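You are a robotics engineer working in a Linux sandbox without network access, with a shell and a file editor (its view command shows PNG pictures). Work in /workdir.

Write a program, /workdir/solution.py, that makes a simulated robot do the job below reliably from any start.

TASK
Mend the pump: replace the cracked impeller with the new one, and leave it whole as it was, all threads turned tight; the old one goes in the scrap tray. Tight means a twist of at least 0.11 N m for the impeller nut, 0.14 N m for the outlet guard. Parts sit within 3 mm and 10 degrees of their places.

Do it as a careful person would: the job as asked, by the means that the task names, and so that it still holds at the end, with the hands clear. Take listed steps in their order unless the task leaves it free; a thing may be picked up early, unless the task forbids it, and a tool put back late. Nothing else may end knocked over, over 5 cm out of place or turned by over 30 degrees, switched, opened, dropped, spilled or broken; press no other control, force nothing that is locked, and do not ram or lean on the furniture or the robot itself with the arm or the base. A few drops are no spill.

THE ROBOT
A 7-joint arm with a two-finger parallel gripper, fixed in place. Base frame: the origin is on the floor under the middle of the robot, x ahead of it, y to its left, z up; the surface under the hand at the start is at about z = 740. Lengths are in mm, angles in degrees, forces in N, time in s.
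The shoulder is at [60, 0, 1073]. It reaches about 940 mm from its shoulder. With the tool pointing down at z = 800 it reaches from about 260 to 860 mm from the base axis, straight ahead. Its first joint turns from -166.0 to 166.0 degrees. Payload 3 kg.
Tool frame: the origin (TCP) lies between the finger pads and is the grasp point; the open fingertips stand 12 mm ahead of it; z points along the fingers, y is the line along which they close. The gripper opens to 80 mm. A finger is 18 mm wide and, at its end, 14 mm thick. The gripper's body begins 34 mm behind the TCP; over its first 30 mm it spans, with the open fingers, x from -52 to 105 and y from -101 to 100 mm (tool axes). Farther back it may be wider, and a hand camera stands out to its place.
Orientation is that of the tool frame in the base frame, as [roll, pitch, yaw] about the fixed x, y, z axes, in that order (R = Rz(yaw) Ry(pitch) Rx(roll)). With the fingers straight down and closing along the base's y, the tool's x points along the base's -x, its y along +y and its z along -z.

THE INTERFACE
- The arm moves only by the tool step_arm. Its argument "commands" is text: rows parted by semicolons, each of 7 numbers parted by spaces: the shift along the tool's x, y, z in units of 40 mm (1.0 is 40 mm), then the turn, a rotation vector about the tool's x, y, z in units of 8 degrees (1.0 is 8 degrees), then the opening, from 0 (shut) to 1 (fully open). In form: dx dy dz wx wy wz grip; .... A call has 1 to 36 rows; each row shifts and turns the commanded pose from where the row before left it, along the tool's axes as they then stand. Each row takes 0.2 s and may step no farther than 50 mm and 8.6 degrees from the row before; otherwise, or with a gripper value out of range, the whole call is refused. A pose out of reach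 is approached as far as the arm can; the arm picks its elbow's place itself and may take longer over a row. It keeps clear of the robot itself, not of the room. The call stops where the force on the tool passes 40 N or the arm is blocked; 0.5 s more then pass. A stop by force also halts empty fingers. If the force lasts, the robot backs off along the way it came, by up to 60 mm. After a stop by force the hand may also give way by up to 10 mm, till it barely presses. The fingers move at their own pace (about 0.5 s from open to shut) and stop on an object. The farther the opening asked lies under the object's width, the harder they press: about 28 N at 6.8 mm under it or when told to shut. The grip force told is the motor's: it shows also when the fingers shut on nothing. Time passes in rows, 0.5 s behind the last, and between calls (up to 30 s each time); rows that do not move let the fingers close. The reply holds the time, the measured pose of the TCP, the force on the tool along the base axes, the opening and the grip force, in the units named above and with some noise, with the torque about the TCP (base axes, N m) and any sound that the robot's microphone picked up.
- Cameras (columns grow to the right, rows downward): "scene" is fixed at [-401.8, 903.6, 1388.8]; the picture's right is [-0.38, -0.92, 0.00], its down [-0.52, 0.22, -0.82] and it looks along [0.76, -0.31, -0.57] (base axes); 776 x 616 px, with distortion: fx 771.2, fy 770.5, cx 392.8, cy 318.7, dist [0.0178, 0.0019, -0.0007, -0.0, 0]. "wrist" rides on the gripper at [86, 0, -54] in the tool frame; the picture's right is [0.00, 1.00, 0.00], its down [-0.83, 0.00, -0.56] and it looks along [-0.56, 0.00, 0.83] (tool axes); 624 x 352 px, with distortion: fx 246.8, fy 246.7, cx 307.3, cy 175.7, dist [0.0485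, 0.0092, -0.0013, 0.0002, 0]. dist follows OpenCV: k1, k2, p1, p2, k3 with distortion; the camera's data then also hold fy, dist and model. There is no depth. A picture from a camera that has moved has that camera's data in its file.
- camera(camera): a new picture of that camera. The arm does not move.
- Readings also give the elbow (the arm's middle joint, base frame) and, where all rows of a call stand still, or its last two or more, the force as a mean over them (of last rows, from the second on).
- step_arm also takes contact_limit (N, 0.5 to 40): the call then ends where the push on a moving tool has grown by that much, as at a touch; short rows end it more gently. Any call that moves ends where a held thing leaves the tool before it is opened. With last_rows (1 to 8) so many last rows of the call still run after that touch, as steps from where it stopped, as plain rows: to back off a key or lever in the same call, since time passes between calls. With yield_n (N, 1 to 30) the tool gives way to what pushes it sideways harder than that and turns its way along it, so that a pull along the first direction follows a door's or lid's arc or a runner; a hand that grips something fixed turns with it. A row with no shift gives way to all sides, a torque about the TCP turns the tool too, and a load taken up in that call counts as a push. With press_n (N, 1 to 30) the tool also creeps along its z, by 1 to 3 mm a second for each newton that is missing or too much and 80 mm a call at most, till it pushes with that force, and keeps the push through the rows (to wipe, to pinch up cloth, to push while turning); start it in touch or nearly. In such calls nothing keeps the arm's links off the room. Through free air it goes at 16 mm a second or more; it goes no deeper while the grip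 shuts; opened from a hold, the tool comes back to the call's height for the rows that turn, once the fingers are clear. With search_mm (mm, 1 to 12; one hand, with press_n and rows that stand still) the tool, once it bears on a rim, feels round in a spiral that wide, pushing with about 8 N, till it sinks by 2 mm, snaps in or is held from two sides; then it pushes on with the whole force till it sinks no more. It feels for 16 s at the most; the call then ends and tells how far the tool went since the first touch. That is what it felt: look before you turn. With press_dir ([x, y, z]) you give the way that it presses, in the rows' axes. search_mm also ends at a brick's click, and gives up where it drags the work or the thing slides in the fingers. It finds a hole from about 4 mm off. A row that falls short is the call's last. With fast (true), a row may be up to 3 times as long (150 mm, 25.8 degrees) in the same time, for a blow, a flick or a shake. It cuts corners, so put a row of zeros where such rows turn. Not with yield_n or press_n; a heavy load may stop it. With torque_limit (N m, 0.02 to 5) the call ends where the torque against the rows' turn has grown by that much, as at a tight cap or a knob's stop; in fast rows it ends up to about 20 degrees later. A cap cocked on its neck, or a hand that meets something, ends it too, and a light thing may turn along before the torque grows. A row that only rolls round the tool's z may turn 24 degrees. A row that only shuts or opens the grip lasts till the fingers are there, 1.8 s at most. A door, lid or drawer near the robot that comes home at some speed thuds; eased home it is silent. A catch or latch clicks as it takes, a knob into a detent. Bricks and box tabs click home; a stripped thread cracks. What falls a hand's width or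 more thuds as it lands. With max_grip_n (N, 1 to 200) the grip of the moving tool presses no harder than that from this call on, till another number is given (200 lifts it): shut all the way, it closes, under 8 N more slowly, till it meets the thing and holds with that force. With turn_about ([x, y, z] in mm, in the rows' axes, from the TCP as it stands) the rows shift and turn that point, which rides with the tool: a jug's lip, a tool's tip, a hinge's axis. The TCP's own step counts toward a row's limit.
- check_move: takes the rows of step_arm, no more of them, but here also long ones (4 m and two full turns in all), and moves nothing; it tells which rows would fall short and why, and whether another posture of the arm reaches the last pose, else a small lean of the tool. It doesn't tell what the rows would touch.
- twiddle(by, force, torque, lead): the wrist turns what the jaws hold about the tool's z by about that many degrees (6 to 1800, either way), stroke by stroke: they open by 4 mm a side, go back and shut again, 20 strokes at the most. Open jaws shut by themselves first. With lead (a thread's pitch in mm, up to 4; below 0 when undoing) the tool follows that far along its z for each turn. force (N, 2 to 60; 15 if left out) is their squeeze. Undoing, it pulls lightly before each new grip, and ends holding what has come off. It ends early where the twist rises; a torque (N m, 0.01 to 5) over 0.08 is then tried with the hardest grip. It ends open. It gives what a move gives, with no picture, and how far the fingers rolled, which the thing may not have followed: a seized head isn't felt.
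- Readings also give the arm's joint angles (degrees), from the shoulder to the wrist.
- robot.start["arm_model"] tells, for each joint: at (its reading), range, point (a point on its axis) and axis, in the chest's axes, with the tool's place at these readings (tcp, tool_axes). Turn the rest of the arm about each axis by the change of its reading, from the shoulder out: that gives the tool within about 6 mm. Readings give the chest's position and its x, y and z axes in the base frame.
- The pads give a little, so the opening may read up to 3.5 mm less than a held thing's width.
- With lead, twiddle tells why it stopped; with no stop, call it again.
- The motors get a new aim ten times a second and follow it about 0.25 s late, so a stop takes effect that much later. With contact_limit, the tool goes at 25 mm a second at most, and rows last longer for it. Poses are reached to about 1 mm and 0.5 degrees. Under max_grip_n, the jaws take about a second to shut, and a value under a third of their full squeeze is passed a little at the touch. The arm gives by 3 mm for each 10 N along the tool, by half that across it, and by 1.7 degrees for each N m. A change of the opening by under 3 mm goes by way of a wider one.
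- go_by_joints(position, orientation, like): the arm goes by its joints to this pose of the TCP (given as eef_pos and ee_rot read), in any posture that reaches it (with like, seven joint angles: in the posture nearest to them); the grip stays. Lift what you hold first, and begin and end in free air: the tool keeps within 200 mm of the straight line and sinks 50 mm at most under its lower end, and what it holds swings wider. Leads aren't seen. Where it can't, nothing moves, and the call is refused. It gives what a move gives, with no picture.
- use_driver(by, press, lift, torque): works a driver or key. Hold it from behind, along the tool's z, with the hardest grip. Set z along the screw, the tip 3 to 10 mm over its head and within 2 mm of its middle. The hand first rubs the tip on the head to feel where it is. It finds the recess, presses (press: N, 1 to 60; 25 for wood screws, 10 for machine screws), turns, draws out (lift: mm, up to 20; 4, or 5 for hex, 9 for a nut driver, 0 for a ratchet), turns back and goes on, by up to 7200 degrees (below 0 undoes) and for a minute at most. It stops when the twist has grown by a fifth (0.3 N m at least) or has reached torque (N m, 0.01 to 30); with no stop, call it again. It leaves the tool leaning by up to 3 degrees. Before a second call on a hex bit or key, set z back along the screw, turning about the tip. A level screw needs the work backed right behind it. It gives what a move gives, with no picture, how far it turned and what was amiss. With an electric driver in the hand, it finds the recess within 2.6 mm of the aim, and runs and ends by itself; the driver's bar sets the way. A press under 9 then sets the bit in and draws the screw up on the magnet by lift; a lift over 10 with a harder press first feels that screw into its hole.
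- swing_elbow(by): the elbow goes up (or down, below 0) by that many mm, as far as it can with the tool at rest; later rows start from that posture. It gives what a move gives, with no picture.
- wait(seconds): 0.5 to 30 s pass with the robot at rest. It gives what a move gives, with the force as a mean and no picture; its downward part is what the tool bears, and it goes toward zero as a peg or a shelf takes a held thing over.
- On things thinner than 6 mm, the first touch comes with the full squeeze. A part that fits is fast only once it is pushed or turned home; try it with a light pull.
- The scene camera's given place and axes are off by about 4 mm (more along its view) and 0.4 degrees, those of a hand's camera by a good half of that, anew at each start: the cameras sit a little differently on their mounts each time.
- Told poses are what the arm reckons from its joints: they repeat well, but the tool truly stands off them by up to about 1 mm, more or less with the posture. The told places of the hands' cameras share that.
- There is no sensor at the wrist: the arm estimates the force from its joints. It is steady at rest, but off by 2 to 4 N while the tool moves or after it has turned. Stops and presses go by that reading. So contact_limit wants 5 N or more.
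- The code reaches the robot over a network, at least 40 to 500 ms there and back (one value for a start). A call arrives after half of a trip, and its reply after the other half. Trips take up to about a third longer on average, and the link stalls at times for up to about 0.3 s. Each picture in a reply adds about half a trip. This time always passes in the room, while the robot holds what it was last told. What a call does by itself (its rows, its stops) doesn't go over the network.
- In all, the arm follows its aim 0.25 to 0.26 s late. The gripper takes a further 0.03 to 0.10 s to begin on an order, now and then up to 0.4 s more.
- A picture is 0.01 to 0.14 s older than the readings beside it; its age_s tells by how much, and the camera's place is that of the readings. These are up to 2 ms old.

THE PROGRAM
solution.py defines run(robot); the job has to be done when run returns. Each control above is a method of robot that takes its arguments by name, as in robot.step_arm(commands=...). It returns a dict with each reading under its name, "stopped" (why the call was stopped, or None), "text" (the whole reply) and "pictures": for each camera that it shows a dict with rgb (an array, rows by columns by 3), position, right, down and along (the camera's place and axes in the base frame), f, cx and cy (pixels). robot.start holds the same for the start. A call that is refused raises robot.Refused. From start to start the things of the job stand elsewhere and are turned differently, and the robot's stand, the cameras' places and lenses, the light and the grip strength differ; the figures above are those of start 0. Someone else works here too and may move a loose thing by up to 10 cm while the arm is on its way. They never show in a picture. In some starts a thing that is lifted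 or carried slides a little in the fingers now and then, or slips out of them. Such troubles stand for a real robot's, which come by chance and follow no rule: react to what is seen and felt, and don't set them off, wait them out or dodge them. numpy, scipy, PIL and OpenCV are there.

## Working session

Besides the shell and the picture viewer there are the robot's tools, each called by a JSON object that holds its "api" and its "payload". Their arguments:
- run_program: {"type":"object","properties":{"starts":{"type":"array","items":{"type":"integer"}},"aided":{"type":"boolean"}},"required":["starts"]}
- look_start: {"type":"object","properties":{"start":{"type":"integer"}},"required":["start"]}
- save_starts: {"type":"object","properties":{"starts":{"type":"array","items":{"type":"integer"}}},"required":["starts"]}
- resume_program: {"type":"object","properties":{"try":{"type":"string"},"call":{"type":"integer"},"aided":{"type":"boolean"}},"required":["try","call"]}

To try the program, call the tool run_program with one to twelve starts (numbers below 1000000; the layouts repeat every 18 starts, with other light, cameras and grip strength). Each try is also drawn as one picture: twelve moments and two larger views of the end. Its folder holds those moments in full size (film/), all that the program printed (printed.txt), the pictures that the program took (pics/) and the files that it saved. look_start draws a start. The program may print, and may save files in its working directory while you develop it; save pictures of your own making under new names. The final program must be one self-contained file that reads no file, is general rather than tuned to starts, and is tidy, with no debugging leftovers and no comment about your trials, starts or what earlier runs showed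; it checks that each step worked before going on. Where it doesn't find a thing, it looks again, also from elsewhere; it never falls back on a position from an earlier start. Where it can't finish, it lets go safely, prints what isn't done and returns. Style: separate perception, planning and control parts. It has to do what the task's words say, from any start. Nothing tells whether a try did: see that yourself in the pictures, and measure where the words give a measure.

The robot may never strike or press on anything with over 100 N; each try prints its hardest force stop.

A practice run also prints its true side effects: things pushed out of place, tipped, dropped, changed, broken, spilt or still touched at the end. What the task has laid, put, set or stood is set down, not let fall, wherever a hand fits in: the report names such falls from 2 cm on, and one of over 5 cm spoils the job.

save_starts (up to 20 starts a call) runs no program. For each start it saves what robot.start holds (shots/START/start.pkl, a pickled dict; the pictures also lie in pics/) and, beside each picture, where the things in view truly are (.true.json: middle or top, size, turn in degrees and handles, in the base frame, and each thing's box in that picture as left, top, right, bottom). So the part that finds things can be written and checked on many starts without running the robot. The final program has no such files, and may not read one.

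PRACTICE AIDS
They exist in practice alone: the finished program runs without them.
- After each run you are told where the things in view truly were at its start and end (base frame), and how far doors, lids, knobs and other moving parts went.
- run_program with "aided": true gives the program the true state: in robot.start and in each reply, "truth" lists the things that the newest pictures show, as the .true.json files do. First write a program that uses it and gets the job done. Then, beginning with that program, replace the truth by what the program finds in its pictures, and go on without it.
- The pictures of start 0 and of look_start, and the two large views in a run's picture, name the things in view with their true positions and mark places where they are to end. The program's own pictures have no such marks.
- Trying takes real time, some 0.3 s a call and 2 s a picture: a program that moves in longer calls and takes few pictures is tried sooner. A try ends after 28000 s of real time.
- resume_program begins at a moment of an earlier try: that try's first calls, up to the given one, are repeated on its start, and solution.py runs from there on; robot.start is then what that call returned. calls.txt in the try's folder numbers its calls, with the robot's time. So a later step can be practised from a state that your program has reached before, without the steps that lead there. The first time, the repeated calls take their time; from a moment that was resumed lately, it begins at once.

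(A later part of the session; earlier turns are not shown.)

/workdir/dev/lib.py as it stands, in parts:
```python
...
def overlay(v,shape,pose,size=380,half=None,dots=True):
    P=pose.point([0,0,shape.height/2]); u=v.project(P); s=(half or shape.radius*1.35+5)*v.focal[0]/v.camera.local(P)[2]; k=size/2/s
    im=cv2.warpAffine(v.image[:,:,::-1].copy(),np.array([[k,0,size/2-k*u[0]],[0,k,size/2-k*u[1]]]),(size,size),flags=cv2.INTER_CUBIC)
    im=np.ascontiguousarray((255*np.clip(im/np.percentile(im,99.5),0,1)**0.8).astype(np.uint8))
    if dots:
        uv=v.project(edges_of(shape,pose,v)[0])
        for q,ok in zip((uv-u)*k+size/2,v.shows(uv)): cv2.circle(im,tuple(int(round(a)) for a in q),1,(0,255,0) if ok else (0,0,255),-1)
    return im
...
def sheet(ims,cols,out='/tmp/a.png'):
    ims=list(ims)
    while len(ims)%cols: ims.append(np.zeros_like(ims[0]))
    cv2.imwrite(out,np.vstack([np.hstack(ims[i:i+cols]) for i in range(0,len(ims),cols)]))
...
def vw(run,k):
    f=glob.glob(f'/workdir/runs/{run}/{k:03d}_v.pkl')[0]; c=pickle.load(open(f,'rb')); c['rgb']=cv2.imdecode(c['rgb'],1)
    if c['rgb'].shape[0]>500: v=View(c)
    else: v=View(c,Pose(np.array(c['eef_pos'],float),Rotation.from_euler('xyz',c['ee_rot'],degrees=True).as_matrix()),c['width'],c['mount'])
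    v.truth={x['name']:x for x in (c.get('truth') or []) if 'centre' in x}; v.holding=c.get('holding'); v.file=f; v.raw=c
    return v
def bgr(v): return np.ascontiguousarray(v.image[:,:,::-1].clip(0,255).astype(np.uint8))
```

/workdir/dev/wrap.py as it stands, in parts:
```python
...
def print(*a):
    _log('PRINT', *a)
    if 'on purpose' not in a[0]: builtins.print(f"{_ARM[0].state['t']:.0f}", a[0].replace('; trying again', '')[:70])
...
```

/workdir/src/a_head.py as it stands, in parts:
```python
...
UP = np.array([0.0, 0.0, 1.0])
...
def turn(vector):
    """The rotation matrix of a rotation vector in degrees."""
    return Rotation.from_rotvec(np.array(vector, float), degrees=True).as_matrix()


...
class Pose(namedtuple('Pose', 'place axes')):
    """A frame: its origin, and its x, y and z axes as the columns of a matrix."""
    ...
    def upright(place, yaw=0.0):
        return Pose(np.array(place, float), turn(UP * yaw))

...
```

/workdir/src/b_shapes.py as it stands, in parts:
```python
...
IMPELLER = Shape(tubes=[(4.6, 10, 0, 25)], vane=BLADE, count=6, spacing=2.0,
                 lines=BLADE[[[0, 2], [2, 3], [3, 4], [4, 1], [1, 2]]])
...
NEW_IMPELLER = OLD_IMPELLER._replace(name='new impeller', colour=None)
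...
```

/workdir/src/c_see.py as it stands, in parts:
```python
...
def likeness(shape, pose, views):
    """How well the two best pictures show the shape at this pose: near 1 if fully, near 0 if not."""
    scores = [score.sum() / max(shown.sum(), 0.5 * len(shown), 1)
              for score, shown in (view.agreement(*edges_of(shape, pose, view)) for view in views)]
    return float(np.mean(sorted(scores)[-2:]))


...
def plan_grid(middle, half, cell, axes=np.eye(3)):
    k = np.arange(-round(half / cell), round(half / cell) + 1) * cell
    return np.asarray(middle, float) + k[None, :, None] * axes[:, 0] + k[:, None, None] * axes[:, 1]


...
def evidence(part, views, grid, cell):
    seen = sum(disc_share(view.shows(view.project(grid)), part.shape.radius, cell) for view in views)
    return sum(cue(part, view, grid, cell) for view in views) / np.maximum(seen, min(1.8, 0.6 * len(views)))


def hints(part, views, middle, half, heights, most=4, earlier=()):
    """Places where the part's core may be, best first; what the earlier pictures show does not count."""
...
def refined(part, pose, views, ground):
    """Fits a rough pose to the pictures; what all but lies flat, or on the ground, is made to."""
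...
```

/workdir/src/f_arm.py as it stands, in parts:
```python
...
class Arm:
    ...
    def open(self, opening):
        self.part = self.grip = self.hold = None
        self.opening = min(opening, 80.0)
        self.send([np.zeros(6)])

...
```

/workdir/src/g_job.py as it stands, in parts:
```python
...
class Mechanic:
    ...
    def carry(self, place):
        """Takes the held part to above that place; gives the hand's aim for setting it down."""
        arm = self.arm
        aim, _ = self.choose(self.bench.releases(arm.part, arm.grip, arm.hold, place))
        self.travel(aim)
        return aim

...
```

```bash
cd /workdir; cat > /tmp/t1.py <<'E'
exec(open('/workdir/dev/lib.py').read())
vs=[vw('033_start3',k) for k in (95,96,97)]
up=Pose.upright([535.4,634.1,753.8],26)
rev=up.carry(Pose(UP*14,turn([180,0,0])))
s,p=refined(NEW_IMPELLER,rev,vs,740.0); print(s,p.place,p.tilt,likeness(IMPELLER,p,vs))
s0,p0=refined(NEW_IMPELLER,up,vs,740.0); print(s0,p0.place,p0.tilt)
sheet([overlay(v,IMPELLER,p,dots=False) for v in vs]+[overlay(v,IMPELLER,p) for v in vs]+[overlay(v,IMPELLER,p0) for v in vs],3)
E
python3 /tmp/t1.py; grep -n -v -E "widths|stands_fast|SHORT" runs/033_start3/log.txt | sed -n 110,150p | cut -c1-200
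```

```text
0.6630038068181066 [535.47 634.13 765.  ] 180.0 0.6630038068181066
0.6970670852144016 [535.36 634.1  753.81] 0.0
110:  549.8 choose  (<[239.1 627.6 771.6] tw 6 lean 0> grip19) #44 0.4s w18.7 z884.2 
111:  553.5 DROP cracked impeller from pump 57 TRUE [402.0, 586.0] [806.0, 857.0] yaw -53.0 tilt 20
112:  553.5 PRINT dropped on purpose; trying again
113:  553.5 > free_hand
114:  556.7 > take cracked impeller
115:  562.0 > examine cracked impeller [400.4 589.9 817.2]
116:  579.5 find_lying cracked impeller (0.75 <[399.1 588.7 819.6] tilt 19 yaw 67>) #50 15.3s w37.2 z912.3 TRUE [402.0, 586.0] [806.0, 857.0] yaw -53.0 tilt 20
117:  579.5 locate cracked impeller <[399.1 588.7 819.6] tilt 19 yaw 67> #50 29.2s w37.2 z912.3 TRUE [402.0, 586.0] [806.0, 857.0] yaw -53.0 tilt 20
118:  579.5 > close_in cracked impeller
119:  579.5 choose  (<[405.5 582.5 845.1] tw -22 lean 19> grip19) #50 5.9s w37.2 z912.3 
120:  603.2 track cracked impeller (0.71 <[399.4 588.4 819.6] tilt 19 yaw 67>) #51 TRUE [402.0, 586.0] [806.0, 857.0] yaw -53.0 tilt 20
121:  605.6 track cracked impeller (0.72 <[399.3 588.4 819.6] tilt 19 yaw 67>) #52 TRUE [402.0, 586.0] [806.0, 857.0] yaw -53.0 tilt 20
122:  611.9 feel  False #52 1.3s w37.2 z845.4 
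123:  613.4 seize cracked impeller None #52 1.2s w19.0 z845.4 TRUE [402.0, 585.0] [806.0, 857.0] yaw -54.0 tilt 20
124:  617.5 feel  False #52 5.1s w19.0 z876.5 
125:  618.5 find_held cracked impeller (0.68 <[ 0.8 -0.3 27.2] tilt 179 yaw -52>) #53 0.1s w19.0 z890.2 TRUE [402.0, 585.0] [850.0, 902.0] yaw -54.0 tilt 20
126:  618.5 choose  (<[239.1 628.4 771.5] tw 6 lean 0> grip19) #53 0.8s w19.0 z890.2 
127:  621.8 track_tray  (0.72 <[238.6 628.2 740.2] tilt 0 yaw 144>) #54 0.0s w19.0 z890.7 
128:  631.7 feel  True #54 3.7s w19.0 z771.3 
129:  631.7 lower  -0.23 #54 9.2s w19.0 z771.3 
130:  631.7 > let_go
131:  640.6 confirm cracked impeller <[239.7 628.7 744.2] tilt 0 yaw 50> #56 5.6s w37.0 z939.9 TRUE [239.0, 629.0] [744.0, 769.0] yaw -10.0 tilt 0
132:  640.6 track_tray  (0.96 <[239.9 628.9 740.2] tilt 0 yaw 144>) #57 0.0s w37.0 z939.9 
133:  640.6 > take new impeller
134:  649.5 confirm new impeller <[586.6 529.2 740.2] tilt 0 yaw 31> #59 5.4s w37.0 z942.1 TRUE [586.0, 529.0] [740.0, 765.0] yaw -29.0 tilt 0
135:  649.5 > close_in new impeller
136:  649.5 choose  (<[586.6 529.2 767.2] tw 75 lean 0> grip19) #59 0.5s w37.0 z942.1 
137:  660.3 track new impeller (0.76 <[586.3 529.  740.2] tilt 0 yaw 31>) #60 TRUE [586.0, 529.0] [740.0, 765.0] yaw -29.0 tilt 0
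138:  663.6 track new impeller (0.74 <[586.3 529.  740.2] tilt 0 yaw 31>) #61 TRUE [586.0, 529.0] [740.0, 765.0] yaw -29.0 tilt 0
139:  670.1 feel  False #61 1.9s w37.0 z767.1 
140:  671.2 seize new impeller None #61 0.8s w19.0 z767.1 TRUE [586.0, 529.0] [740.0, 765.0] yaw -29.0 tilt 0
141:  675.4 feel  False #61 3.1s w19.0 z797.5 
142:  677.1 find_held new impeller (0.68 <[-0.4 -0.5 26.8] tilt 180 yaw -178>) #62 0.2s w19.0 z884.0 TRUE [586.0, 529.0] [857.0, 882.0] yaw -29.0 tilt 0
143:  681.6 DROP new impeller from pump 0 TRUE [534.0, 634.0] [740.0, 765.0] yaw 26.0 tilt 180
144:  681.6 PRINT dropped on purpose; trying again
145:  681.6 > free_hand
146:  684.8 > take new impeller
147:  692.4 measure_height new impeller (0.09 <[431.7 572.8 806.4] tilt 0 yaw 10>) #64 0.1s w37.0 z879.4 TRUE [534.0, 634.0] [740.0, 765.0] yaw 26.0 tilt 180
148:  700.0 > examine new impeller [534.2 633.8 763.2]
149:  712.6 find_lying new impeller (0.70 <[535.5 634.2 753.9] tilt 0 yaw 26>) #69 18.1s w37.0 z1040.3 TRUE [534.0, 634.0] [740.0, 765.0] yaw 26.0 tilt 180
150:  712.6 locate new impeller <[535.5 634.2 753.9] tilt 0 yaw 26> #69 34.1s w37.0 z1040.3 TRUE [534.0, 634.0] [740.0, 765.0] yaw 26.0 tilt 180
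```

View /tmp/a.png

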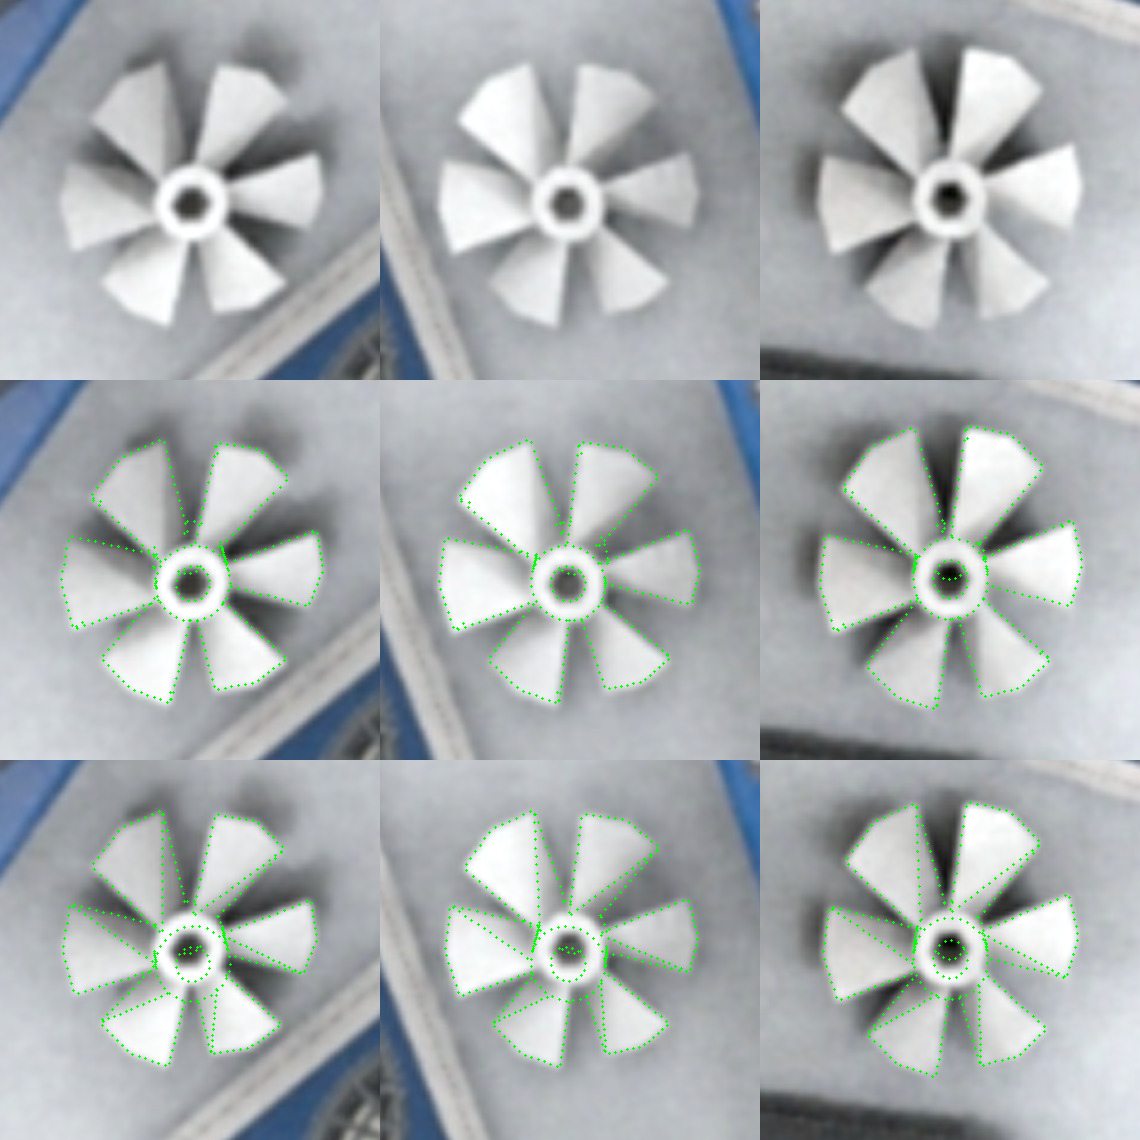

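```bash
cd /workdir; f() { grep -v -E "widths|stands_fast" runs/033_start$1/log.txt | awk -v a=$2 -v b=$3 '$1>=a && $1<=b' | grep -v -E "> (free_hand|take|close_in|let_go)|locate" | cut -c1-190; }; echo S7; grep -E "PRINT|DROP" runs/033_start7/log.txt | cut -c1-150; f 7 110 180 | tail -22
```

```text
S7
  127.0 DROP outlet guard from pump 29 TRUE [290.0, 502.0] [816.0, 877.0] yaw 155.0 tilt 0
  127.0 PRINT dropped on purpose; trying again
  174.2 PRINT the arm stopped: stopped in row 4: the force on the tool passed its limit at 40 N (the readings are from after the stop); the commanded 
  435.7 DROP impeller nut from pump 28 TRUE [199.0, 662.0] [740.0, 754.0] yaw 20.0 tilt 0
  435.7 PRINT dropped on purpose; trying again
  536.5 DROP cracked impeller from pump 83 TRUE [123.0, 580.0] [744.0, 769.0] yaw -97.0 tilt 0
  536.5 PRINT dropped on purpose; trying again
  723.3 DROP new impeller from pump 30 TRUE [446.0, 497.0] [740.0, 765.0] yaw 79.0 tilt 180
  723.3 PRINT dropped on purpose; trying again
 1214.4 PRINT the hand does not get to its place; trying again
 1291.5 PRINT the hand does not get to its place; trying again
 1373.9 PRINT the hand does not get to its place; trying again
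 1461.2 PRINT the hand does not get to its place; trying again
 1516.0 PRINT the hand does not get to its place; trying again
 1570.2 PRINT the hand does not get to its place; trying again
 1622.3 PRINT the hand does not get to its place; trying again
 1674.6 PRINT the hand does not get to its place; trying again
 1675.5 PRINT Stopped: too much trouble with the new impeller. Not done: fit the new impeller; screw the impeller nut tight; screw the outlet guard ti
  118.0 feel  False #12 1.5s w33.9 z881.0 
  122.2 feel  False #12 3.1s w33.9 z911.4 
  123.1 find_held outlet guard (0.66 <[-0.4  0.1 56.7] tilt 180 yaw 33>) #13 0.1s w33.9 z918.8 TRUE [290.0, 502.0] [862.0, 923.0] yaw 155.0 tilt 0
  123.1 free_spot outlet guard [239.1 696.8 740.1] #13 0.1s w33.9 z918.8 TRUE [290.0, 502.0] [862.0, 923.0] yaw 155.0 tilt 0
  123.1 choose  (<[239.  696.5 797. ] tw -26 lean 0> grip34) #13 0.6s w33.9 z918.8 
  127.0 DROP outlet guard from pump 29 TRUE [290.0, 502.0] [816.0, 877.0] yaw 155.0 tilt 0
  127.0 PRINT dropped on purpose; trying again
  142.4 > examine outlet guard [288.8 502.9 853.1]
  154.0 find_lying outlet guard (0.74 <[290.3 501.9 816.2] tilt 0 yaw 16>) #19 5.3s w51.8 z968.2 TRUE [290.0, 502.0] [816.0, 877.0] yaw 155.0 tilt 0
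  170.3 feel  False #19 1.0s w51.8 z872.2 
  172.9 seize outlet guard None #19 1.0s w33.5 z872.3 TRUE [290.0, 502.0] [816.0, 877.0] yaw 155.0 tilt 0
  174.2 PRINT the arm stopped: stopped in row 4: the force on the tool passed its limit at 40 N (the readings are from after the stop); the commanded pose is now the measured one; trying aga
  177.4 feel  False #19 2.3s w33.9 z892.8 
  177.4 free_spot outlet guard [239.1 696.8 740.1] #19 0.1s w33.9 z892.8 TRUE [290.0, 502.0] [837.0, 897.0] yaw 158.0 tilt 0
  177.4 choose  (<[239.2 696.9 796.3] tw -26 lean 0> grip34) #19 0.4s w33.9 z892.8 
```

```bash
cd /workdir; f() { grep -v -E "widths|stands_fast" runs/033_start$1/log.txt | awk -v a=$2 -v b=$3 '$1>=a && $1<=b' | grep -v -E "> (free_hand|take|close_in|let_go)|locate|examine" | cut -c1-190; }; f 7 723 1380
```

```text
  723.3 DROP new impeller from pump 30 TRUE [446.0, 497.0] [740.0, 765.0] yaw 79.0 tilt 180
  723.3 PRINT dropped on purpose; trying again
  730.4 measure_height new impeller (0.13 <[290.1 501.8 804.3] tilt 0 yaw 57>) #68 0.1s w36.9 z879.0 TRUE [446.0, 497.0] [740.0, 765.0] yaw 79.0 tilt 180
  755.9 find_lying new impeller (0.05 <[111.3 569.3 753.3] tilt 20 yaw 60>) #73 16.2s w36.9 z868.6 TRUE [446.0, 497.0] [740.0, 765.0] yaw 79.0 tilt 180
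  793.9 find_lying new impeller (0.72 <[446.3 496.3 765.1] tilt 180 yaw -139>) #78 13.2s w36.9 z858.5 TRUE [446.0, 497.0] [740.0, 765.0] yaw 79.0 tilt 180
  793.9 choose  (<[449.9 493.1 762.4] tw -93 lean 48> grip72) #78 6.4s w36.9 z858.5 
  826.2 track new impeller (0.74 <[447.1 495.8 765.1] tilt 180 yaw -139>) #79 TRUE [446.0, 497.0] [740.0, 765.0] yaw 79.0 tilt 180
  828.6 track new impeller (0.75 <[446.8 496.  764.9] tilt 180 yaw -139>) #80 TRUE [446.0, 497.0] [740.0, 765.0] yaw 79.0 tilt 180
  833.8 feel  False #80 3.3s w80.0 z762.5 
  835.5 seize new impeller None #80 1.5s w67.2 z762.5 TRUE [446.0, 497.0] [740.0, 765.0] yaw 79.0 tilt 180
  839.6 feel  False #80 4.7s w67.2 z792.6 
  842.0 free_spot new impeller [419.1 258.8 740.1] #80 0.1s w67.2 z937.3 TRUE [447.0, 496.0] [915.0, 940.0] yaw 79.0 tilt 180
  842.0 choose  (<[410.4 263.8 780.6] tw -67 lean 42> grip72) #80 0.6s w67.2 z937.3 
  858.4 feel  True #80 4.0s w67.2 z781.7 
  858.4 lower  1.07 #80 11.5s w67.2 z781.7 
  889.5 find_lying new impeller (0.72 <[462.3 231.6 765.1] tilt 180 yaw -160>) #85 10.5s w80.0 z858.6 TRUE [462.0, 232.0] [740.0, 765.0] yaw 100.0 tilt 180
  889.5 choose  (<[459.  232.8 763.6] tw -50 lean 32> grip72) #85 5.9s w80.0 z858.6 
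  916.9 track new impeller (0.58 <[462.3 231.3 765.1] tilt 180 yaw -103>) #86 TRUE [462.0, 232.0] [740.0, 765.0] yaw 100.0 tilt 180
  922.0 track new impeller (0.54 <[462.  231.8 765.1] tilt 180 yaw -100>) #87 TRUE [462.0, 232.0] [740.0, 765.0] yaw 100.0 tilt 180
  927.3 feel  False #87 1.5s w80.0 z763.2 
  929.1 seize new impeller None #87 1.4s w67.2 z763.2 TRUE [462.0, 232.0] [740.0, 765.0] yaw 100.0 tilt 180
  933.2 feel  False #87 3.6s w67.2 z792.7 
  935.6 free_spot new impeller [419.1 258.8 740.1] #87 0.1s w67.2 z937.7 TRUE [462.0, 231.0] [915.0, 940.0] yaw 100.0 tilt 180
  935.6 choose  (<[412.3 266.9 779.4] tw 93 lean 58> grip72) #87 0.5s w67.2 z937.7 
  958.6 feel  True #87 3.2s w67.2 z779.5 
  958.6 lower  0.11 #87 14.5s w67.2 z779.5 
  987.9 find_lying new impeller (0.71 <[445.6 210.2 765.1] tilt 180 yaw -174>) #92 9.6s w80.0 z849.6 TRUE [445.0, 210.0] [740.0, 765.0] yaw -66.0 tilt 180
  987.9 choose  (<[444.2 213.3 763.6] tw -95 lean 32> grip72) #92 6.2s w80.0 z849.6 
 1016.7 track new impeller (0.49 <[447.5 206.  765.1] tilt 180 yaw -174>) #93 TRUE [445.0, 210.0] [740.0, 765.0] yaw -66.0 tilt 180
 1023.7 track new impeller (0.49 <[444.7 212.2 766.4] tilt 180 yaw -169>) #94 TRUE [445.0, 210.0] [740.0, 765.0] yaw -66.0 tilt 180
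 1032.8 feel  False #94 1.5s w80.0 z764.5 
 1034.5 seize new impeller None #94 1.0s w67.3 z764.6 TRUE [445.0, 210.0] [740.0, 765.0] yaw -66.0 tilt 180
 1038.6 feel  False #94 3.5s w67.3 z794.7 
 1041.0 free_spot new impeller [419.1 258.8 740.1] #94 0.1s w67.3 z937.3 TRUE [445.0, 211.0] [913.0, 938.0] yaw -66.0 tilt 180
 1041.0 choose  (<[412.1 267.2 779.5] tw 93 lean 58> grip72) #94 0.7s w67.3 z937.3 
 1060.0 feel  True #94 3.7s w67.3 z779.2 
 1060.0 lower  -0.30 #94 10.1s w67.3 z779.2 
 1089.1 find_lying new impeller (0.73 <[455.2 233.2 765.1] tilt 180 yaw -63>) #99 10.6s w80.0 z858.3 TRUE [455.0, 233.0] [740.0, 765.0] yaw 123.0 tilt 180
 1089.1 choose  (<[453.  233.1 764.2] tw -28 lean 20> grip72) #99 6.3s w80.0 z858.3 
 1114.7 track new impeller (0.62 <[457.8 233.4 765.1] tilt 180 yaw -63>) #100 TRUE [455.0, 233.0] [740.0, 765.0] yaw 123.0 tilt 180
 1118.1 track new impeller (0.49 <[454.6 232.6 765.1] tilt 180 yaw -62>) #101 TRUE [455.0, 233.0] [740.0, 765.0] yaw 123.0 tilt 180
 1126.9 feel  False #101 1.5s w80.0 z763.5 
 1128.6 seize new impeller None #101 1.7s w67.3 z763.5 TRUE [455.0, 232.0] [740.0, 766.0] yaw 123.0 tilt 180
 1132.8 feel  False #101 3.6s w67.3 z794.8 
 1134.6 free_spot new impeller [419.1 258.8 740.1] #101 0.4s w67.3 z880.4 TRUE [455.0, 232.0] [857.0, 883.0] yaw 123.0 tilt 180
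 1134.6 choose  (<[422.8 248.6 778.7] tw -104 lean 68> grip72) #101 0.6s w67.3 z880.4 
 1156.2 feel  True #101 3.3s w67.3 z779.0 
 1156.2 lower  0.27 #101 13.7s w67.3 z779.0 
 1186.3 find_lying new impeller (0.37 <[592.5 366.5 784.8] tilt 137 yaw 151>) #106 12.6s w80.0 z858.7 TRUE [416.0, 316.0] [721.0, 791.0] yaw 37.0 tilt 146
 1214.4 PRINT the hand does not get to its place; trying again
 1237.8 find_lying new impeller (0.35 <[590.  366.7 786.7] tilt 140 yaw 82>) #113 11.7s w80.0 z858.6 TRUE [416.0, 316.0] [721.0, 791.0] yaw 37.0 tilt 146
 1268.9 find_lying new impeller (0.35 <[331.6 472.  774.3] tilt 91 yaw 27>) #118 9.3s w80.0 z902.4 TRUE [416.0, 316.0] [721.0, 791.0] yaw 37.0 tilt 146
 1291.5 PRINT the hand does not get to its place; trying again
 1317.6 find_lying new impeller (0.34 <[586.2 365.1 790.8] tilt 139 yaw 37>) #123 9.4s w80.0 z858.1 TRUE [416.0, 316.0] [721.0, 791.0] yaw 37.0 tilt 146
 1349.4 find_lying new impeller (0.32 <[330.6 469.5 774.5] tilt 90 yaw 154>) #128 11.9s w80.0 z903.2 TRUE [416.0, 316.0] [721.0, 791.0] yaw 37.0 tilt 146
 1373.9 PRINT the hand does not get to its place; trying again
```

```bash
cd /workdir; f() { grep -v -E "widths|stands_fast" runs/033_start$1/log.txt | awk -v a=$2 -v b=$3 '$1>=a && $1<=b' | grep -v -E "> (free_hand|take|close_in|let_go)|locate|examine" | cut -c1-170; }; echo S1;  grep -E "PRINT|DROP" runs/033_start1/log.txt | grep -v purpose | cut -c1-130 | head -14; f 1 120 260 | head -24
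```

```text
S1
  137.5 DROP outlet guard from pump 81 TRUE [449.0, 391.0] [740.0, 800.0] yaw -88.0 tilt 180
  484.8 PRINT the jaws missed the outlet guard; trying again
  604.8 PRINT the jaws missed the outlet guard; trying again
  873.4 PRINT the jaws missed the outlet guard; trying again
 1261.6 DROP impeller nut from pump 110 TRUE [336.0, 555.0] [740.0, 754.0] yaw 29.0 tilt 0
 1451.7 DROP cracked impeller from pump 113 TRUE [206.0, 730.0] [726.0, 785.0] yaw 68.0 tilt 156
 1873.0 PRINT the hand cannot get at the cracked impeller; trying again
 2428.9 PRINT something is in the hand's way; trying again
 2446.4 PRINT something is in the hand's way
 2506.4 PRINT something is in the hand's way; trying again
 2562.9 PRINT the arm stopped: stopped in row 1: the force on the tool passed its limit at 44 N (the readings are from after the s
 2621.1 PRINT the arm stopped: stopped in row 1: the force on the tool passed its limit at 41 N (the readings are from after the s
 2676.7 PRINT something is in the hand's way; trying again
 2733.3 PRINT something is in the hand's way; trying again
  128.2 feel  False #12 1.5s w33.9 z881.4 
  132.4 feel  False #12 2.8s w33.9 z912.0 
  133.3 find_held outlet guard (0.72 <[ 0.5 -0.4 56.5] tilt 180 yaw 161>) #13 0.2s w33.9 z919.7 TRUE [290.0, 643.0] [862.0, 923.0] yaw 155.0 tilt 0
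  133.3 free_spot outlet guard [485.6 550.3 740.9] #13 0.2s w33.9 z919.7 TRUE [290.0, 643.0] [862.0, 923.0] yaw 155.0 tilt 0
  133.3 choose  (<[485.5 551.  797.6] tw -2 lean 0> grip34) #13 0.5s w33.9 z919.7 
  137.5 DROP outlet guard from pump 81 TRUE [449.0, 391.0] [740.0, 800.0] yaw -88.0 tilt 180
  137.5 PRINT dropped on purpose; trying again
  166.9 find_lying outlet guard (0.41 <[406.8 759.8 791. ] tilt 90 yaw 28>) #19 4.1s w52.0 z1041.2 TRUE [449.0, 391.0] [740.0, 800.0] yaw -88.0 tilt 180
  203.8 find_lying outlet guard (0.60 <[449.  390.4 801.7] tilt 180 yaw -172>) #24 4.5s w52.0 z870.0 TRUE [449.0, 391.0] [740.0, 800.0] yaw -88.0 tilt 180
  203.8 choose  (<[438.5 343.8 799. ] tw -50 lean 36> grip4.4) #24 3.9s w52.0 z870.0 
  230.7 track outlet guard (0.74 <[448.1 390.3 801.7] tilt 180 yaw -162>) #25 TRUE [449.0, 391.0] [740.0, 800.0] yaw -88.0 tilt 180
  234.1 track outlet guard (0.58 <[448.1 389.9 801.5] tilt 180 yaw -158>) #26 TRUE [449.0, 391.0] [740.0, 800.0] yaw -88.0 tilt 180
  239.8 feel  False #26 2.4s w28.0 z798.6 
  240.9 seize outlet guard None #26 2.0s w5.3 z798.7 TRUE [446.0, 391.0] [740.0, 801.0] yaw -85.0 tilt 179
  245.1 feel  False #26 4.7s w5.3 z828.1 
  247.1 free_spot outlet guard [485.6 550.3 740.9] #26 0.1s w5.3 z942.6 TRUE [445.0, 391.0] [883.0, 945.0] yaw -85.0 tilt 179
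  247.1 choose  (<[495.4 496.2 795. ] tw -69 lean 54> grip4.4) #26 0.7s w5.3 z942.6 
```

```bash
cd /workdir; for s in 2 6; do echo S$s;  grep -E "PRINT|DROP" runs/033_start$s/log.txt | grep -v purpose | cut -c1-130 | head -10; done
```

```text
S2
  126.2 DROP outlet guard from pump 229 TRUE [604.0, 442.0] [740.0, 801.0] yaw 155.0 tilt 0
  369.5 DROP impeller nut from pump 118 TRUE [540.0, 443.0] [736.0, 763.0] yaw 81.0 tilt 30
  436.7 PRINT the impeller nut does not sit well in the fingers; trying again
  575.3 DROP cracked impeller from pump 245 TRUE [209.0, 665.0] [744.0, 769.0] yaw -45.0 tilt 0
  708.3 PRINT the new impeller slipped out of the fingers; trying again
  769.6 PRINT the new impeller does not sit well in the fingers; trying again
  770.8 PRINT the new impeller slipped out of the fingers
  846.2 DROP new impeller from pump 109 TRUE [497.0, 474.0] [740.0, 765.0] yaw 95.0 tilt 0
  908.9 DROP new impeller from pump 0 TRUE [445.0, 553.0] [803.0, 857.0] yaw 91.0 tilt 19
 1177.1 PRINT the hand does not get to its place; trying again
S6
  106.1 DROP outlet guard from pump 55 TRUE [673.0, 201.0] [740.0, 800.0] yaw -81.0 tilt 0
  195.2 PRINT the outlet guard slipped out of the fingers; trying again
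  412.7 DROP impeller nut from pump 55 TRUE [429.0, 534.0] [806.0, 838.0] yaw 76.0 tilt 72
  646.4 PRINT the hand cannot get at the impeller nut; trying again
  889.0 PRINT the hand cannot get at the impeller nut; trying again
 1124.2 PRINT the hand cannot get at the impeller nut; trying again
 1357.4 PRINT the hand cannot get at the impeller nut; trying again
 1594.6 PRINT the hand cannot get at the impeller nut; trying again
 1821.1 PRINT the hand cannot get at the impeller nut; trying again
 2064.6 PRINT the hand cannot get at the impeller nut; trying again
```

```bash
cd /workdir; f() { grep -v -E "widths|stands_fast" runs/033_start$1/log.txt | awk -v a=$2 -v b=$3 '$1>=a && $1<=b' | grep -v -E "> (free_hand|take|close_in|let_go)|locate|examine|track |free_spot|feel  False" | cut -c1-150; }; f 1 247 1000 | head -32; echo; f 1 1451 1700 | head -12; echo S2; f 2 908 1180 | head -14; echo S6; f 6 412 520 | head
```

```text
  247.1 choose  (<[495.4 496.2 795. ] tw -69 lean 54> grip4.4) #26 0.7s w5.3 z942.6 
  263.6 feel  True #26 5.2s w5.3 z791.2 
  263.6 lower  -3.80 #26 14.3s w5.3 z791.2 
  295.8 find_lying outlet guard (0.52 <[477.8 561.3 790.7] tilt 90 yaw 26>) #31 4.6s w28.3 z897.1 TRUE [488.0, 558.0] [735.0, 845.0] yaw -111.0 tilt 9
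  295.8 choose  (<[528.9 541.  795. ] tw -67 lean 50> grip34) #31 4.5s w28.3 z897.1 
  350.0 find_lying outlet guard (0.62 <[477.6 561.1 790.7] tilt 90 yaw 4>) #37 4.1s w62.2 z897.1 TRUE [488.0, 558.0] [735.0, 845.0] yaw -111.0 tilt 90
  350.0 choose  (<[527.6 542.8 796.4] tw 108 lean 30> grip34) #37 3.1s w62.2 z897.1 
  393.4 find_lying outlet guard (0.66 <[477.7 561.1 790.7] tilt 90 yaw -3>) #43 4.4s w62.2 z896.9 TRUE [488.0, 558.0] [735.0, 845.0] yaw -111.0 tilt 9
  393.4 choose  (<[528.4 540.4 795.1] tw -62 lean 49> grip34) #43 2.6s w62.2 z896.9 
  445.7 find_lying outlet guard (0.60 <[477.7 561.3 790.7] tilt 90 yaw 9>) #49 4.7s w62.2 z896.3 TRUE [488.0, 558.0] [735.0, 845.0] yaw -111.0 tilt 90
  445.7 choose  (<[528.4 541.9 795.7] tw -70 lean 42> grip34) #49 3.4s w62.2 z896.3 
  484.8 PRINT the jaws missed the outlet guard; trying again
  511.7 find_lying outlet guard (0.57 <[478.4 557.2 791.5] tilt 91 yaw 26>) #56 4.9s w17.9 z897.4 TRUE [489.0, 554.0] [732.0, 849.0] yaw -108.0 tilt 9
  511.7 choose  (<[528.9 541.2 796.3] tw 112 lean 28> grip34) #56 2.2s w17.9 z897.4 
  562.6 find_lying outlet guard (0.59 <[478.6 557.3 791.2] tilt 91 yaw 20>) #62 5.3s w62.4 z895.5 TRUE [489.0, 554.0] [732.0, 849.0] yaw -108.0 tilt 9
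  562.6 choose  (<[530.  539.3 795.3] tw -64 lean 43> grip34) #62 2.8s w62.4 z895.5 
  604.8 PRINT the jaws missed the outlet guard; trying again
  633.4 find_lying outlet guard (0.58 <[479.9 558.  791.4] tilt 91 yaw 9>) #69 8.0s w17.9 z896.9 TRUE [491.0, 555.0] [733.0, 848.0] yaw -109.0 tilt 90
  633.4 choose  (<[530.7 541.7 796.1] tw 112 lean 31> grip34) #69 1.9s w17.9 z896.9 
  679.3 find_lying outlet guard (0.59 <[480.5 557.9 790.9] tilt 90 yaw 10>) #75 7.9s w62.2 z896.7 TRUE [491.0, 555.0] [733.0, 848.0] yaw -109.0 tilt 9
  679.3 choose  (<[531.  540.9 796.3] tw 112 lean 30> grip34) #75 2.6s w62.2 z896.7 
  733.8 find_lying outlet guard (0.55 <[480.2 557.9 790.9] tilt 90 yaw 20>) #81 5.6s w62.2 z897.0 TRUE [491.0, 555.0] [733.0, 848.0] yaw -109.0 tilt 9
  733.8 choose  (<[531.6 540.4 795.4] tw -64 lean 43> grip34) #81 2.3s w62.2 z897.0 
  783.0 find_lying outlet guard (0.56 <[480.1 558.  791.4] tilt 91 yaw 24>) #87 5.0s w62.2 z896.4 TRUE [491.0, 555.0] [733.0, 848.0] yaw -109.0 tilt 9
  783.0 choose  (<[530.6 542.1 796.3] tw 111 lean 28> grip34) #87 2.3s w62.2 z896.4 
  836.8 find_lying outlet guard (0.59 <[480.3 557.9 790.9] tilt 90 yaw 12>) #93 10.3s w62.2 z897.1 TRUE [491.0, 555.0] [733.0, 848.0] yaw -109.0 tilt 
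  836.8 choose  (<[531.8 540.3 795.5] tw -67 lean 42> grip34) #93 3.5s w62.2 z897.1 
  873.4 PRINT the jaws missed the outlet guard; trying again
  908.4 find_lying outlet guard (0.56 <[481.4 557.4 791.1] tilt 91 yaw 24>) #100 9.0s w17.9 z897.7 TRUE [492.0, 555.0] [732.0, 847.0] yaw -108.0 tilt 
  908.4 choose  (<[533.1 540.3 795.3] tw -62 lean 44> grip34) #100 3.3s w17.9 z897.7 
  959.6 find_lying outlet guard (0.65 <[521.6 544.7 790.7] tilt 90 yaw 3>) #106 4.2s w62.4 z896.7 TRUE [492.0, 555.0] [732.0, 847.0] yaw -108.0 tilt 9
  959.6 choose  (<[469.4 561.  795.2] tw 104 lean 47> grip34) #106 2.8s w62.4 z896.7 

 1451.7 DROP cracked impeller from pump 113 TRUE [206.0, 730.0] [726.0, 785.0] yaw 68.0 tilt 156
 1451.7 PRINT dropped on purpose; trying again
 1479.3 find_lying cracked impeller (0.63 <[213.1 729.4 767.8] tilt 156 yaw 105>) #144 12.5s w37.0 z840.4 TRUE [206.0, 730.0] [726.0, 785.0] yaw 68.0 
 1479.3 choose  (<[203.5 730.8 757.8] tw -91 lean 13> grip19) #144 4.7s w37.0 z840.4 
 1537.2 find_lying cracked impeller (0.69 <[212.5 729.4 767.3] tilt 170 yaw 150>) #151 11.8s w46.9 z840.9 TRUE [209.0, 729.0] [733.0, 776.0] yaw 68.0 
 1537.2 choose  (<[206.7 729.4 759.6] tw -90 lean 24> grip19) #151 6.9s w46.9 z840.9 
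 1603.4 find_lying cracked impeller (0.70 <[212.4 729.6 767.3] tilt 170 yaw 151>) #158 10.9s w46.9 z840.9 TRUE [209.0, 729.0] [733.0, 776.0] yaw 68.0 
 1603.4 choose  (<[206.6 729.5 759.6] tw -90 lean 24> grip19) #158 6.4s w46.9 z840.9 
 1676.5 find_lying cracked impeller (0.69 <[212.4 729.5 767.2] tilt 170 yaw 31>) #165 11.7s w46.9 z841.1 TRUE [209.0, 729.0] [733.0, 775.0] yaw 68.0 t
 1676.5 choose  (<[206.7 729.5 759.6] tw -90 lean 24> grip19) #165 6.1s w46.9 z841.1 
S2
  908.9 DROP new impeller from pump 0 TRUE [445.0, 553.0] [803.0, 857.0] yaw 91.0 tilt 19
  908.9 PRINT dropped on purpose; trying again
  919.1 measure_height new impeller (0.12 <[432.  572.1 794.2] tilt 0 yaw 23>) #89 0.1s w36.6 z878.3 TRUE [445.0, 553.0] [803.0, 857.0] yaw 91.0 tilt 
  939.0 find_lying new impeller (0.33 <[541.7 715.3 784.2] tilt 53 yaw 58>) #94 10.5s w36.6 z1039.8 TRUE [445.0, 553.0] [803.0, 857.0] yaw 91.0 tilt 1
  974.0 find_lying new impeller (0.24 <[219.1 722.3 767.3] tilt 57 yaw -46>) #99 9.6s w36.6 z848.9 TRUE [445.0, 553.0] [803.0, 857.0] yaw 91.0 tilt 19
 1002.1 find_lying new impeller (0.40 <[392.3 572.9 801.9] tilt 57 yaw -156>) #102 9.4s w36.6 z921.8 TRUE [445.0, 553.0] [803.0, 857.0] yaw 91.0 tilt 
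 1035.6 find_lying new impeller (0.21 <[778.2 634.7 786.2] tilt 57 yaw 59>) #109 12.0s w36.6 z1041.8 TRUE [445.0, 553.0] [803.0, 857.0] yaw 91.0 tilt 
 1070.3 find_lying new impeller (0.14 <[657.5 991.6 773.8] tilt 87 yaw 74>) #112 11.4s w36.6 z839.2 TRUE [445.0, 553.0] [803.0, 857.0] yaw 91.0 tilt 1
 1096.6 find_lying new impeller (0.24 <[797.7 643.4 772.2] tilt 77 yaw 17>) #115 11.1s w36.6 z1039.5 TRUE [445.0, 553.0] [803.0, 857.0] yaw 91.0 tilt 
 1133.4 find_lying new impeller (0.32 <[779.1 189.7 772.7] tilt 82 yaw 84>) #122 13.8s w36.6 z1039.7 TRUE [445.0, 553.0] [803.0, 857.0] yaw 91.0 tilt 
 1155.0 find_lying new impeller (0.31 <[684.8 238.2 832.9] tilt 86 yaw 127>) #125 10.8s w36.6 z1039.4 TRUE [445.0, 553.0] [803.0, 857.0] yaw 91.0 tilt
 1177.1 PRINT the hand does not get to its place; trying again
S6
  412.7 DROP impeller nut from pump 55 TRUE [429.0, 534.0] [806.0, 838.0] yaw 76.0 tilt 72
  412.7 PRINT dropped on purpose; trying again
  434.4 find_lying impeller nut (0.75 <[435.9 533.  819.6] tilt 74 yaw 7>) #42 1.4s w39.6 z886.9 TRUE [429.0, 534.0] [806.0, 838.0] yaw 76.0 tilt 72
  434.4 choose  (<[425.8 533.3 833.8] tw -72 lean 33> grip22.5) #42 0.8s w39.6 z886.9 
  470.3 find_lying impeller nut (0.76 <[436.  532.9 819.8] tilt 74 yaw 6>) #48 1.7s w49.8 z887.2 TRUE [429.0, 534.0] [806.0, 838.0] yaw 76.0 tilt 72
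  470.3 choose  (<[425.8 533.3 834.1] tw -72 lean 33> grip22.5) #48 1.1s w49.8 z887.2 
  505.3 find_lying impeller nut (0.74 <[435.7 532.6 819.8] tilt 73 yaw 6>) #54 1.5s w49.8 z886.7 TRUE [429.0, 534.0] [806.0, 838.0] yaw 76.0 tilt 72
  505.3 choose  (<[425.8 533.7 829. ] tw -67 lean 30> grip22.5) #54 1.3s w49.8 z886.7 
```

```bash
cd /workdir; cat > /tmp/t1.py <<'E'
exec(open('/workdir/dev/lib.py').read())
vs=[vw('033_start2',k) for k in (90,91)]
last=np.array([432,572.1,850.])
print(hints(NEW_IMPELLER,vs,last,130,740+np.arange(5,125,9.0),4))
for z in (812,821,830):
    g=plan_grid([443,556,z],12,3.0); print(z,evidence(NEW_IMPELLER,vs,plan_grid([443,556,z],90,3.0),3.0)[26:35,26:35].max())
print(evidence(NEW_IMPELLER,vs,plan_grid([541,715,784],90,3.0),3.0).max())
sheet([bgr(v) for v in vs]+[bgr(vw('033_start2',k)) for k in (100,101)],2)
E
python3 /tmp/t1.py; grep examine runs/033_start2/log.txt | tail -40 | head -3
```

```text
[array([507. , 734.1, 745. ]), array([447. , 551.1, 826. ]), array([561. , 728.1, 790. ]), array([267. , 626.1, 745. ])]
812 0.28576645
821 0.37681922
830 0.36239603
0.3256532
 1070.3 > examine new impeller [825.  719.1 780.7]
 1114.3 > examine new impeller [714.  224.1 744.7]
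 1133.4 > examine new impeller [684.  194.1 798.7]
```

View /tmp/a.png

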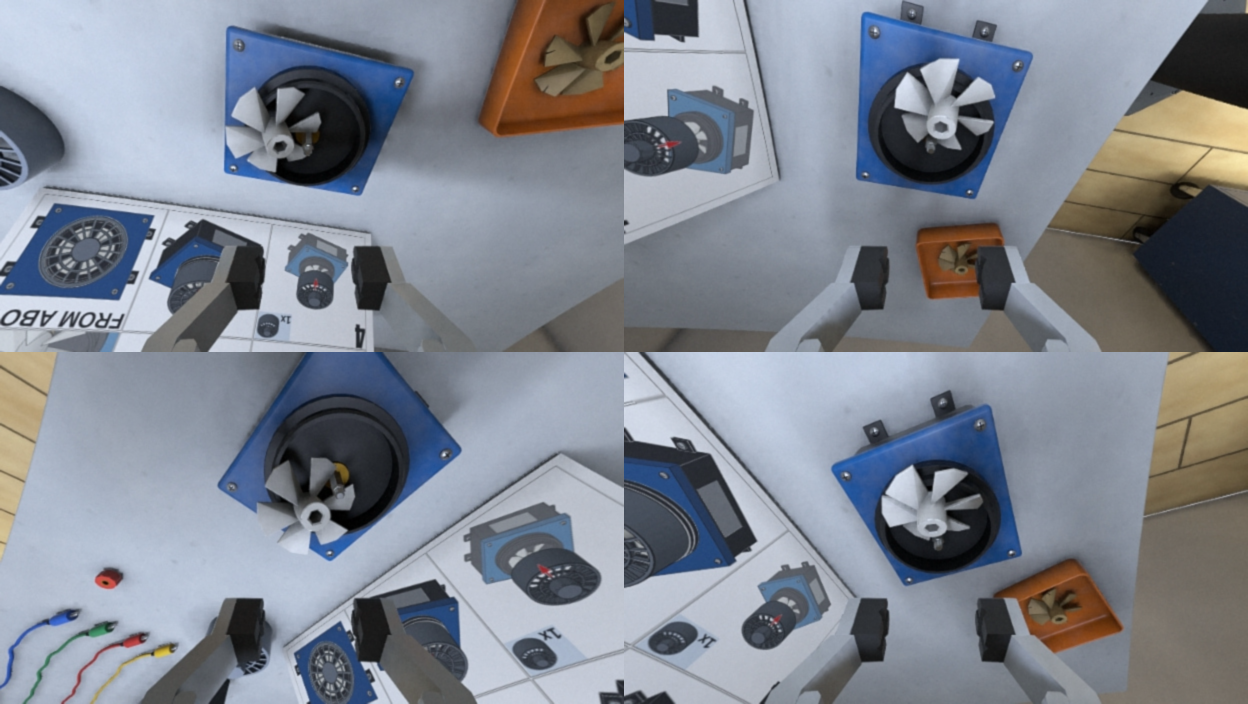

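```bash
cd /workdir; awk '$1>=434 && $1<=560' runs/033_start6/log.txt | grep -E "track|feel|choose|SHORT|TEXT" | cut -c1-150 | head -12; cat > /tmp/t1.py <<'E'
exec(open('/workdir/dev/lib.py').read())
p=Pose([435.9,533,819.6],np.eye(3))
sheet([bgr(vw('033_start6',k)) for k in (40,41,42,43)],2)
E
python3 /tmp/t1.py;  awk '$1>=1479 && $1<=1610' runs/033_start1/log.txt | grep -E "track|feel|choose|SHORT|TEXT" | cut -c1-150 | head -8
```

```text
  434.4 choose  (<[425.8 533.3 833.8] tw -72 lean 33> grip22.5) #42 0.8s w39.6 z886.9 
  447.0 track impeller nut (0.28 <[435.5 532.6 819.6] tilt 74 yaw 7>) #43 TRUE [429.0, 534.0] [806.0, 838.0] yaw 76.0 tilt 72
  470.3 choose  (<[425.8 533.3 834.1] tw -72 lean 33> grip22.5) #48 1.1s w49.8 z887.2 
  482.7 track impeller nut (0.27 <[435.7 532.7 819.8] tilt 74 yaw 6>) #49 TRUE [429.0, 534.0] [806.0, 838.0] yaw 76.0 tilt 72
  505.3 choose  (<[425.8 533.7 829. ] tw -67 lean 30> grip22.5) #54 1.3s w49.8 z886.7 
  521.5 track impeller nut (0.29 <[435.7 532.2 819.8] tilt 73 yaw 6>) #55 TRUE [429.0, 534.0] [806.0, 838.0] yaw 76.0 tilt 72
  541.0 choose  (<[425.8 533.1 833.7] tw -72 lean 33> grip22.5) #60 1.0s w49.8 z885.8 
  553.5 track impeller nut (0.28 <[434.6 532.5 819.6] tilt 74 yaw 6>) #61 TRUE [429.0, 534.0] [806.0, 838.0] yaw 76.0 tilt 72
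 1479.3 choose  (<[203.5 730.8 757.8] tw -91 lean 13> grip19) #144 4.7s w37.0 z840.4 
 1508.3 track cracked impeller (0.48 <[213.7 729.7 767.8] tilt 156 yaw 105>) #145 TRUE [206.0, 730.0] [726.0, 785.0] yaw 68.0 tilt 156
 1511.8 track cracked impeller (0.37 <[214.9 736.  767.8] tilt 156 yaw 129>) #146 TRUE [209.0, 729.0] [733.0, 776.0] yaw 68.0 tilt 169
 1537.2 choose  (<[206.7 729.4 759.6] tw -90 lean 24> grip19) #151 6.9s w46.9 z840.9 
 1568.3 track cracked impeller (0.50 <[212.6 729.6 767.3] tilt 170 yaw -152>) #152 TRUE [209.0, 729.0] [733.0, 776.0] yaw 68.0 tilt 169
 1571.8 track cracked impeller (0.37 <[214.  727.1 767.3] tilt 170 yaw -152>) #153 TRUE [209.0, 729.0] [733.0, 776.0] yaw 68.0 tilt 169
 1603.4 choose  (<[206.6 729.5 759.6] tw -90 lean 24> grip19) #158 6.4s w46.9 z840.9 
```

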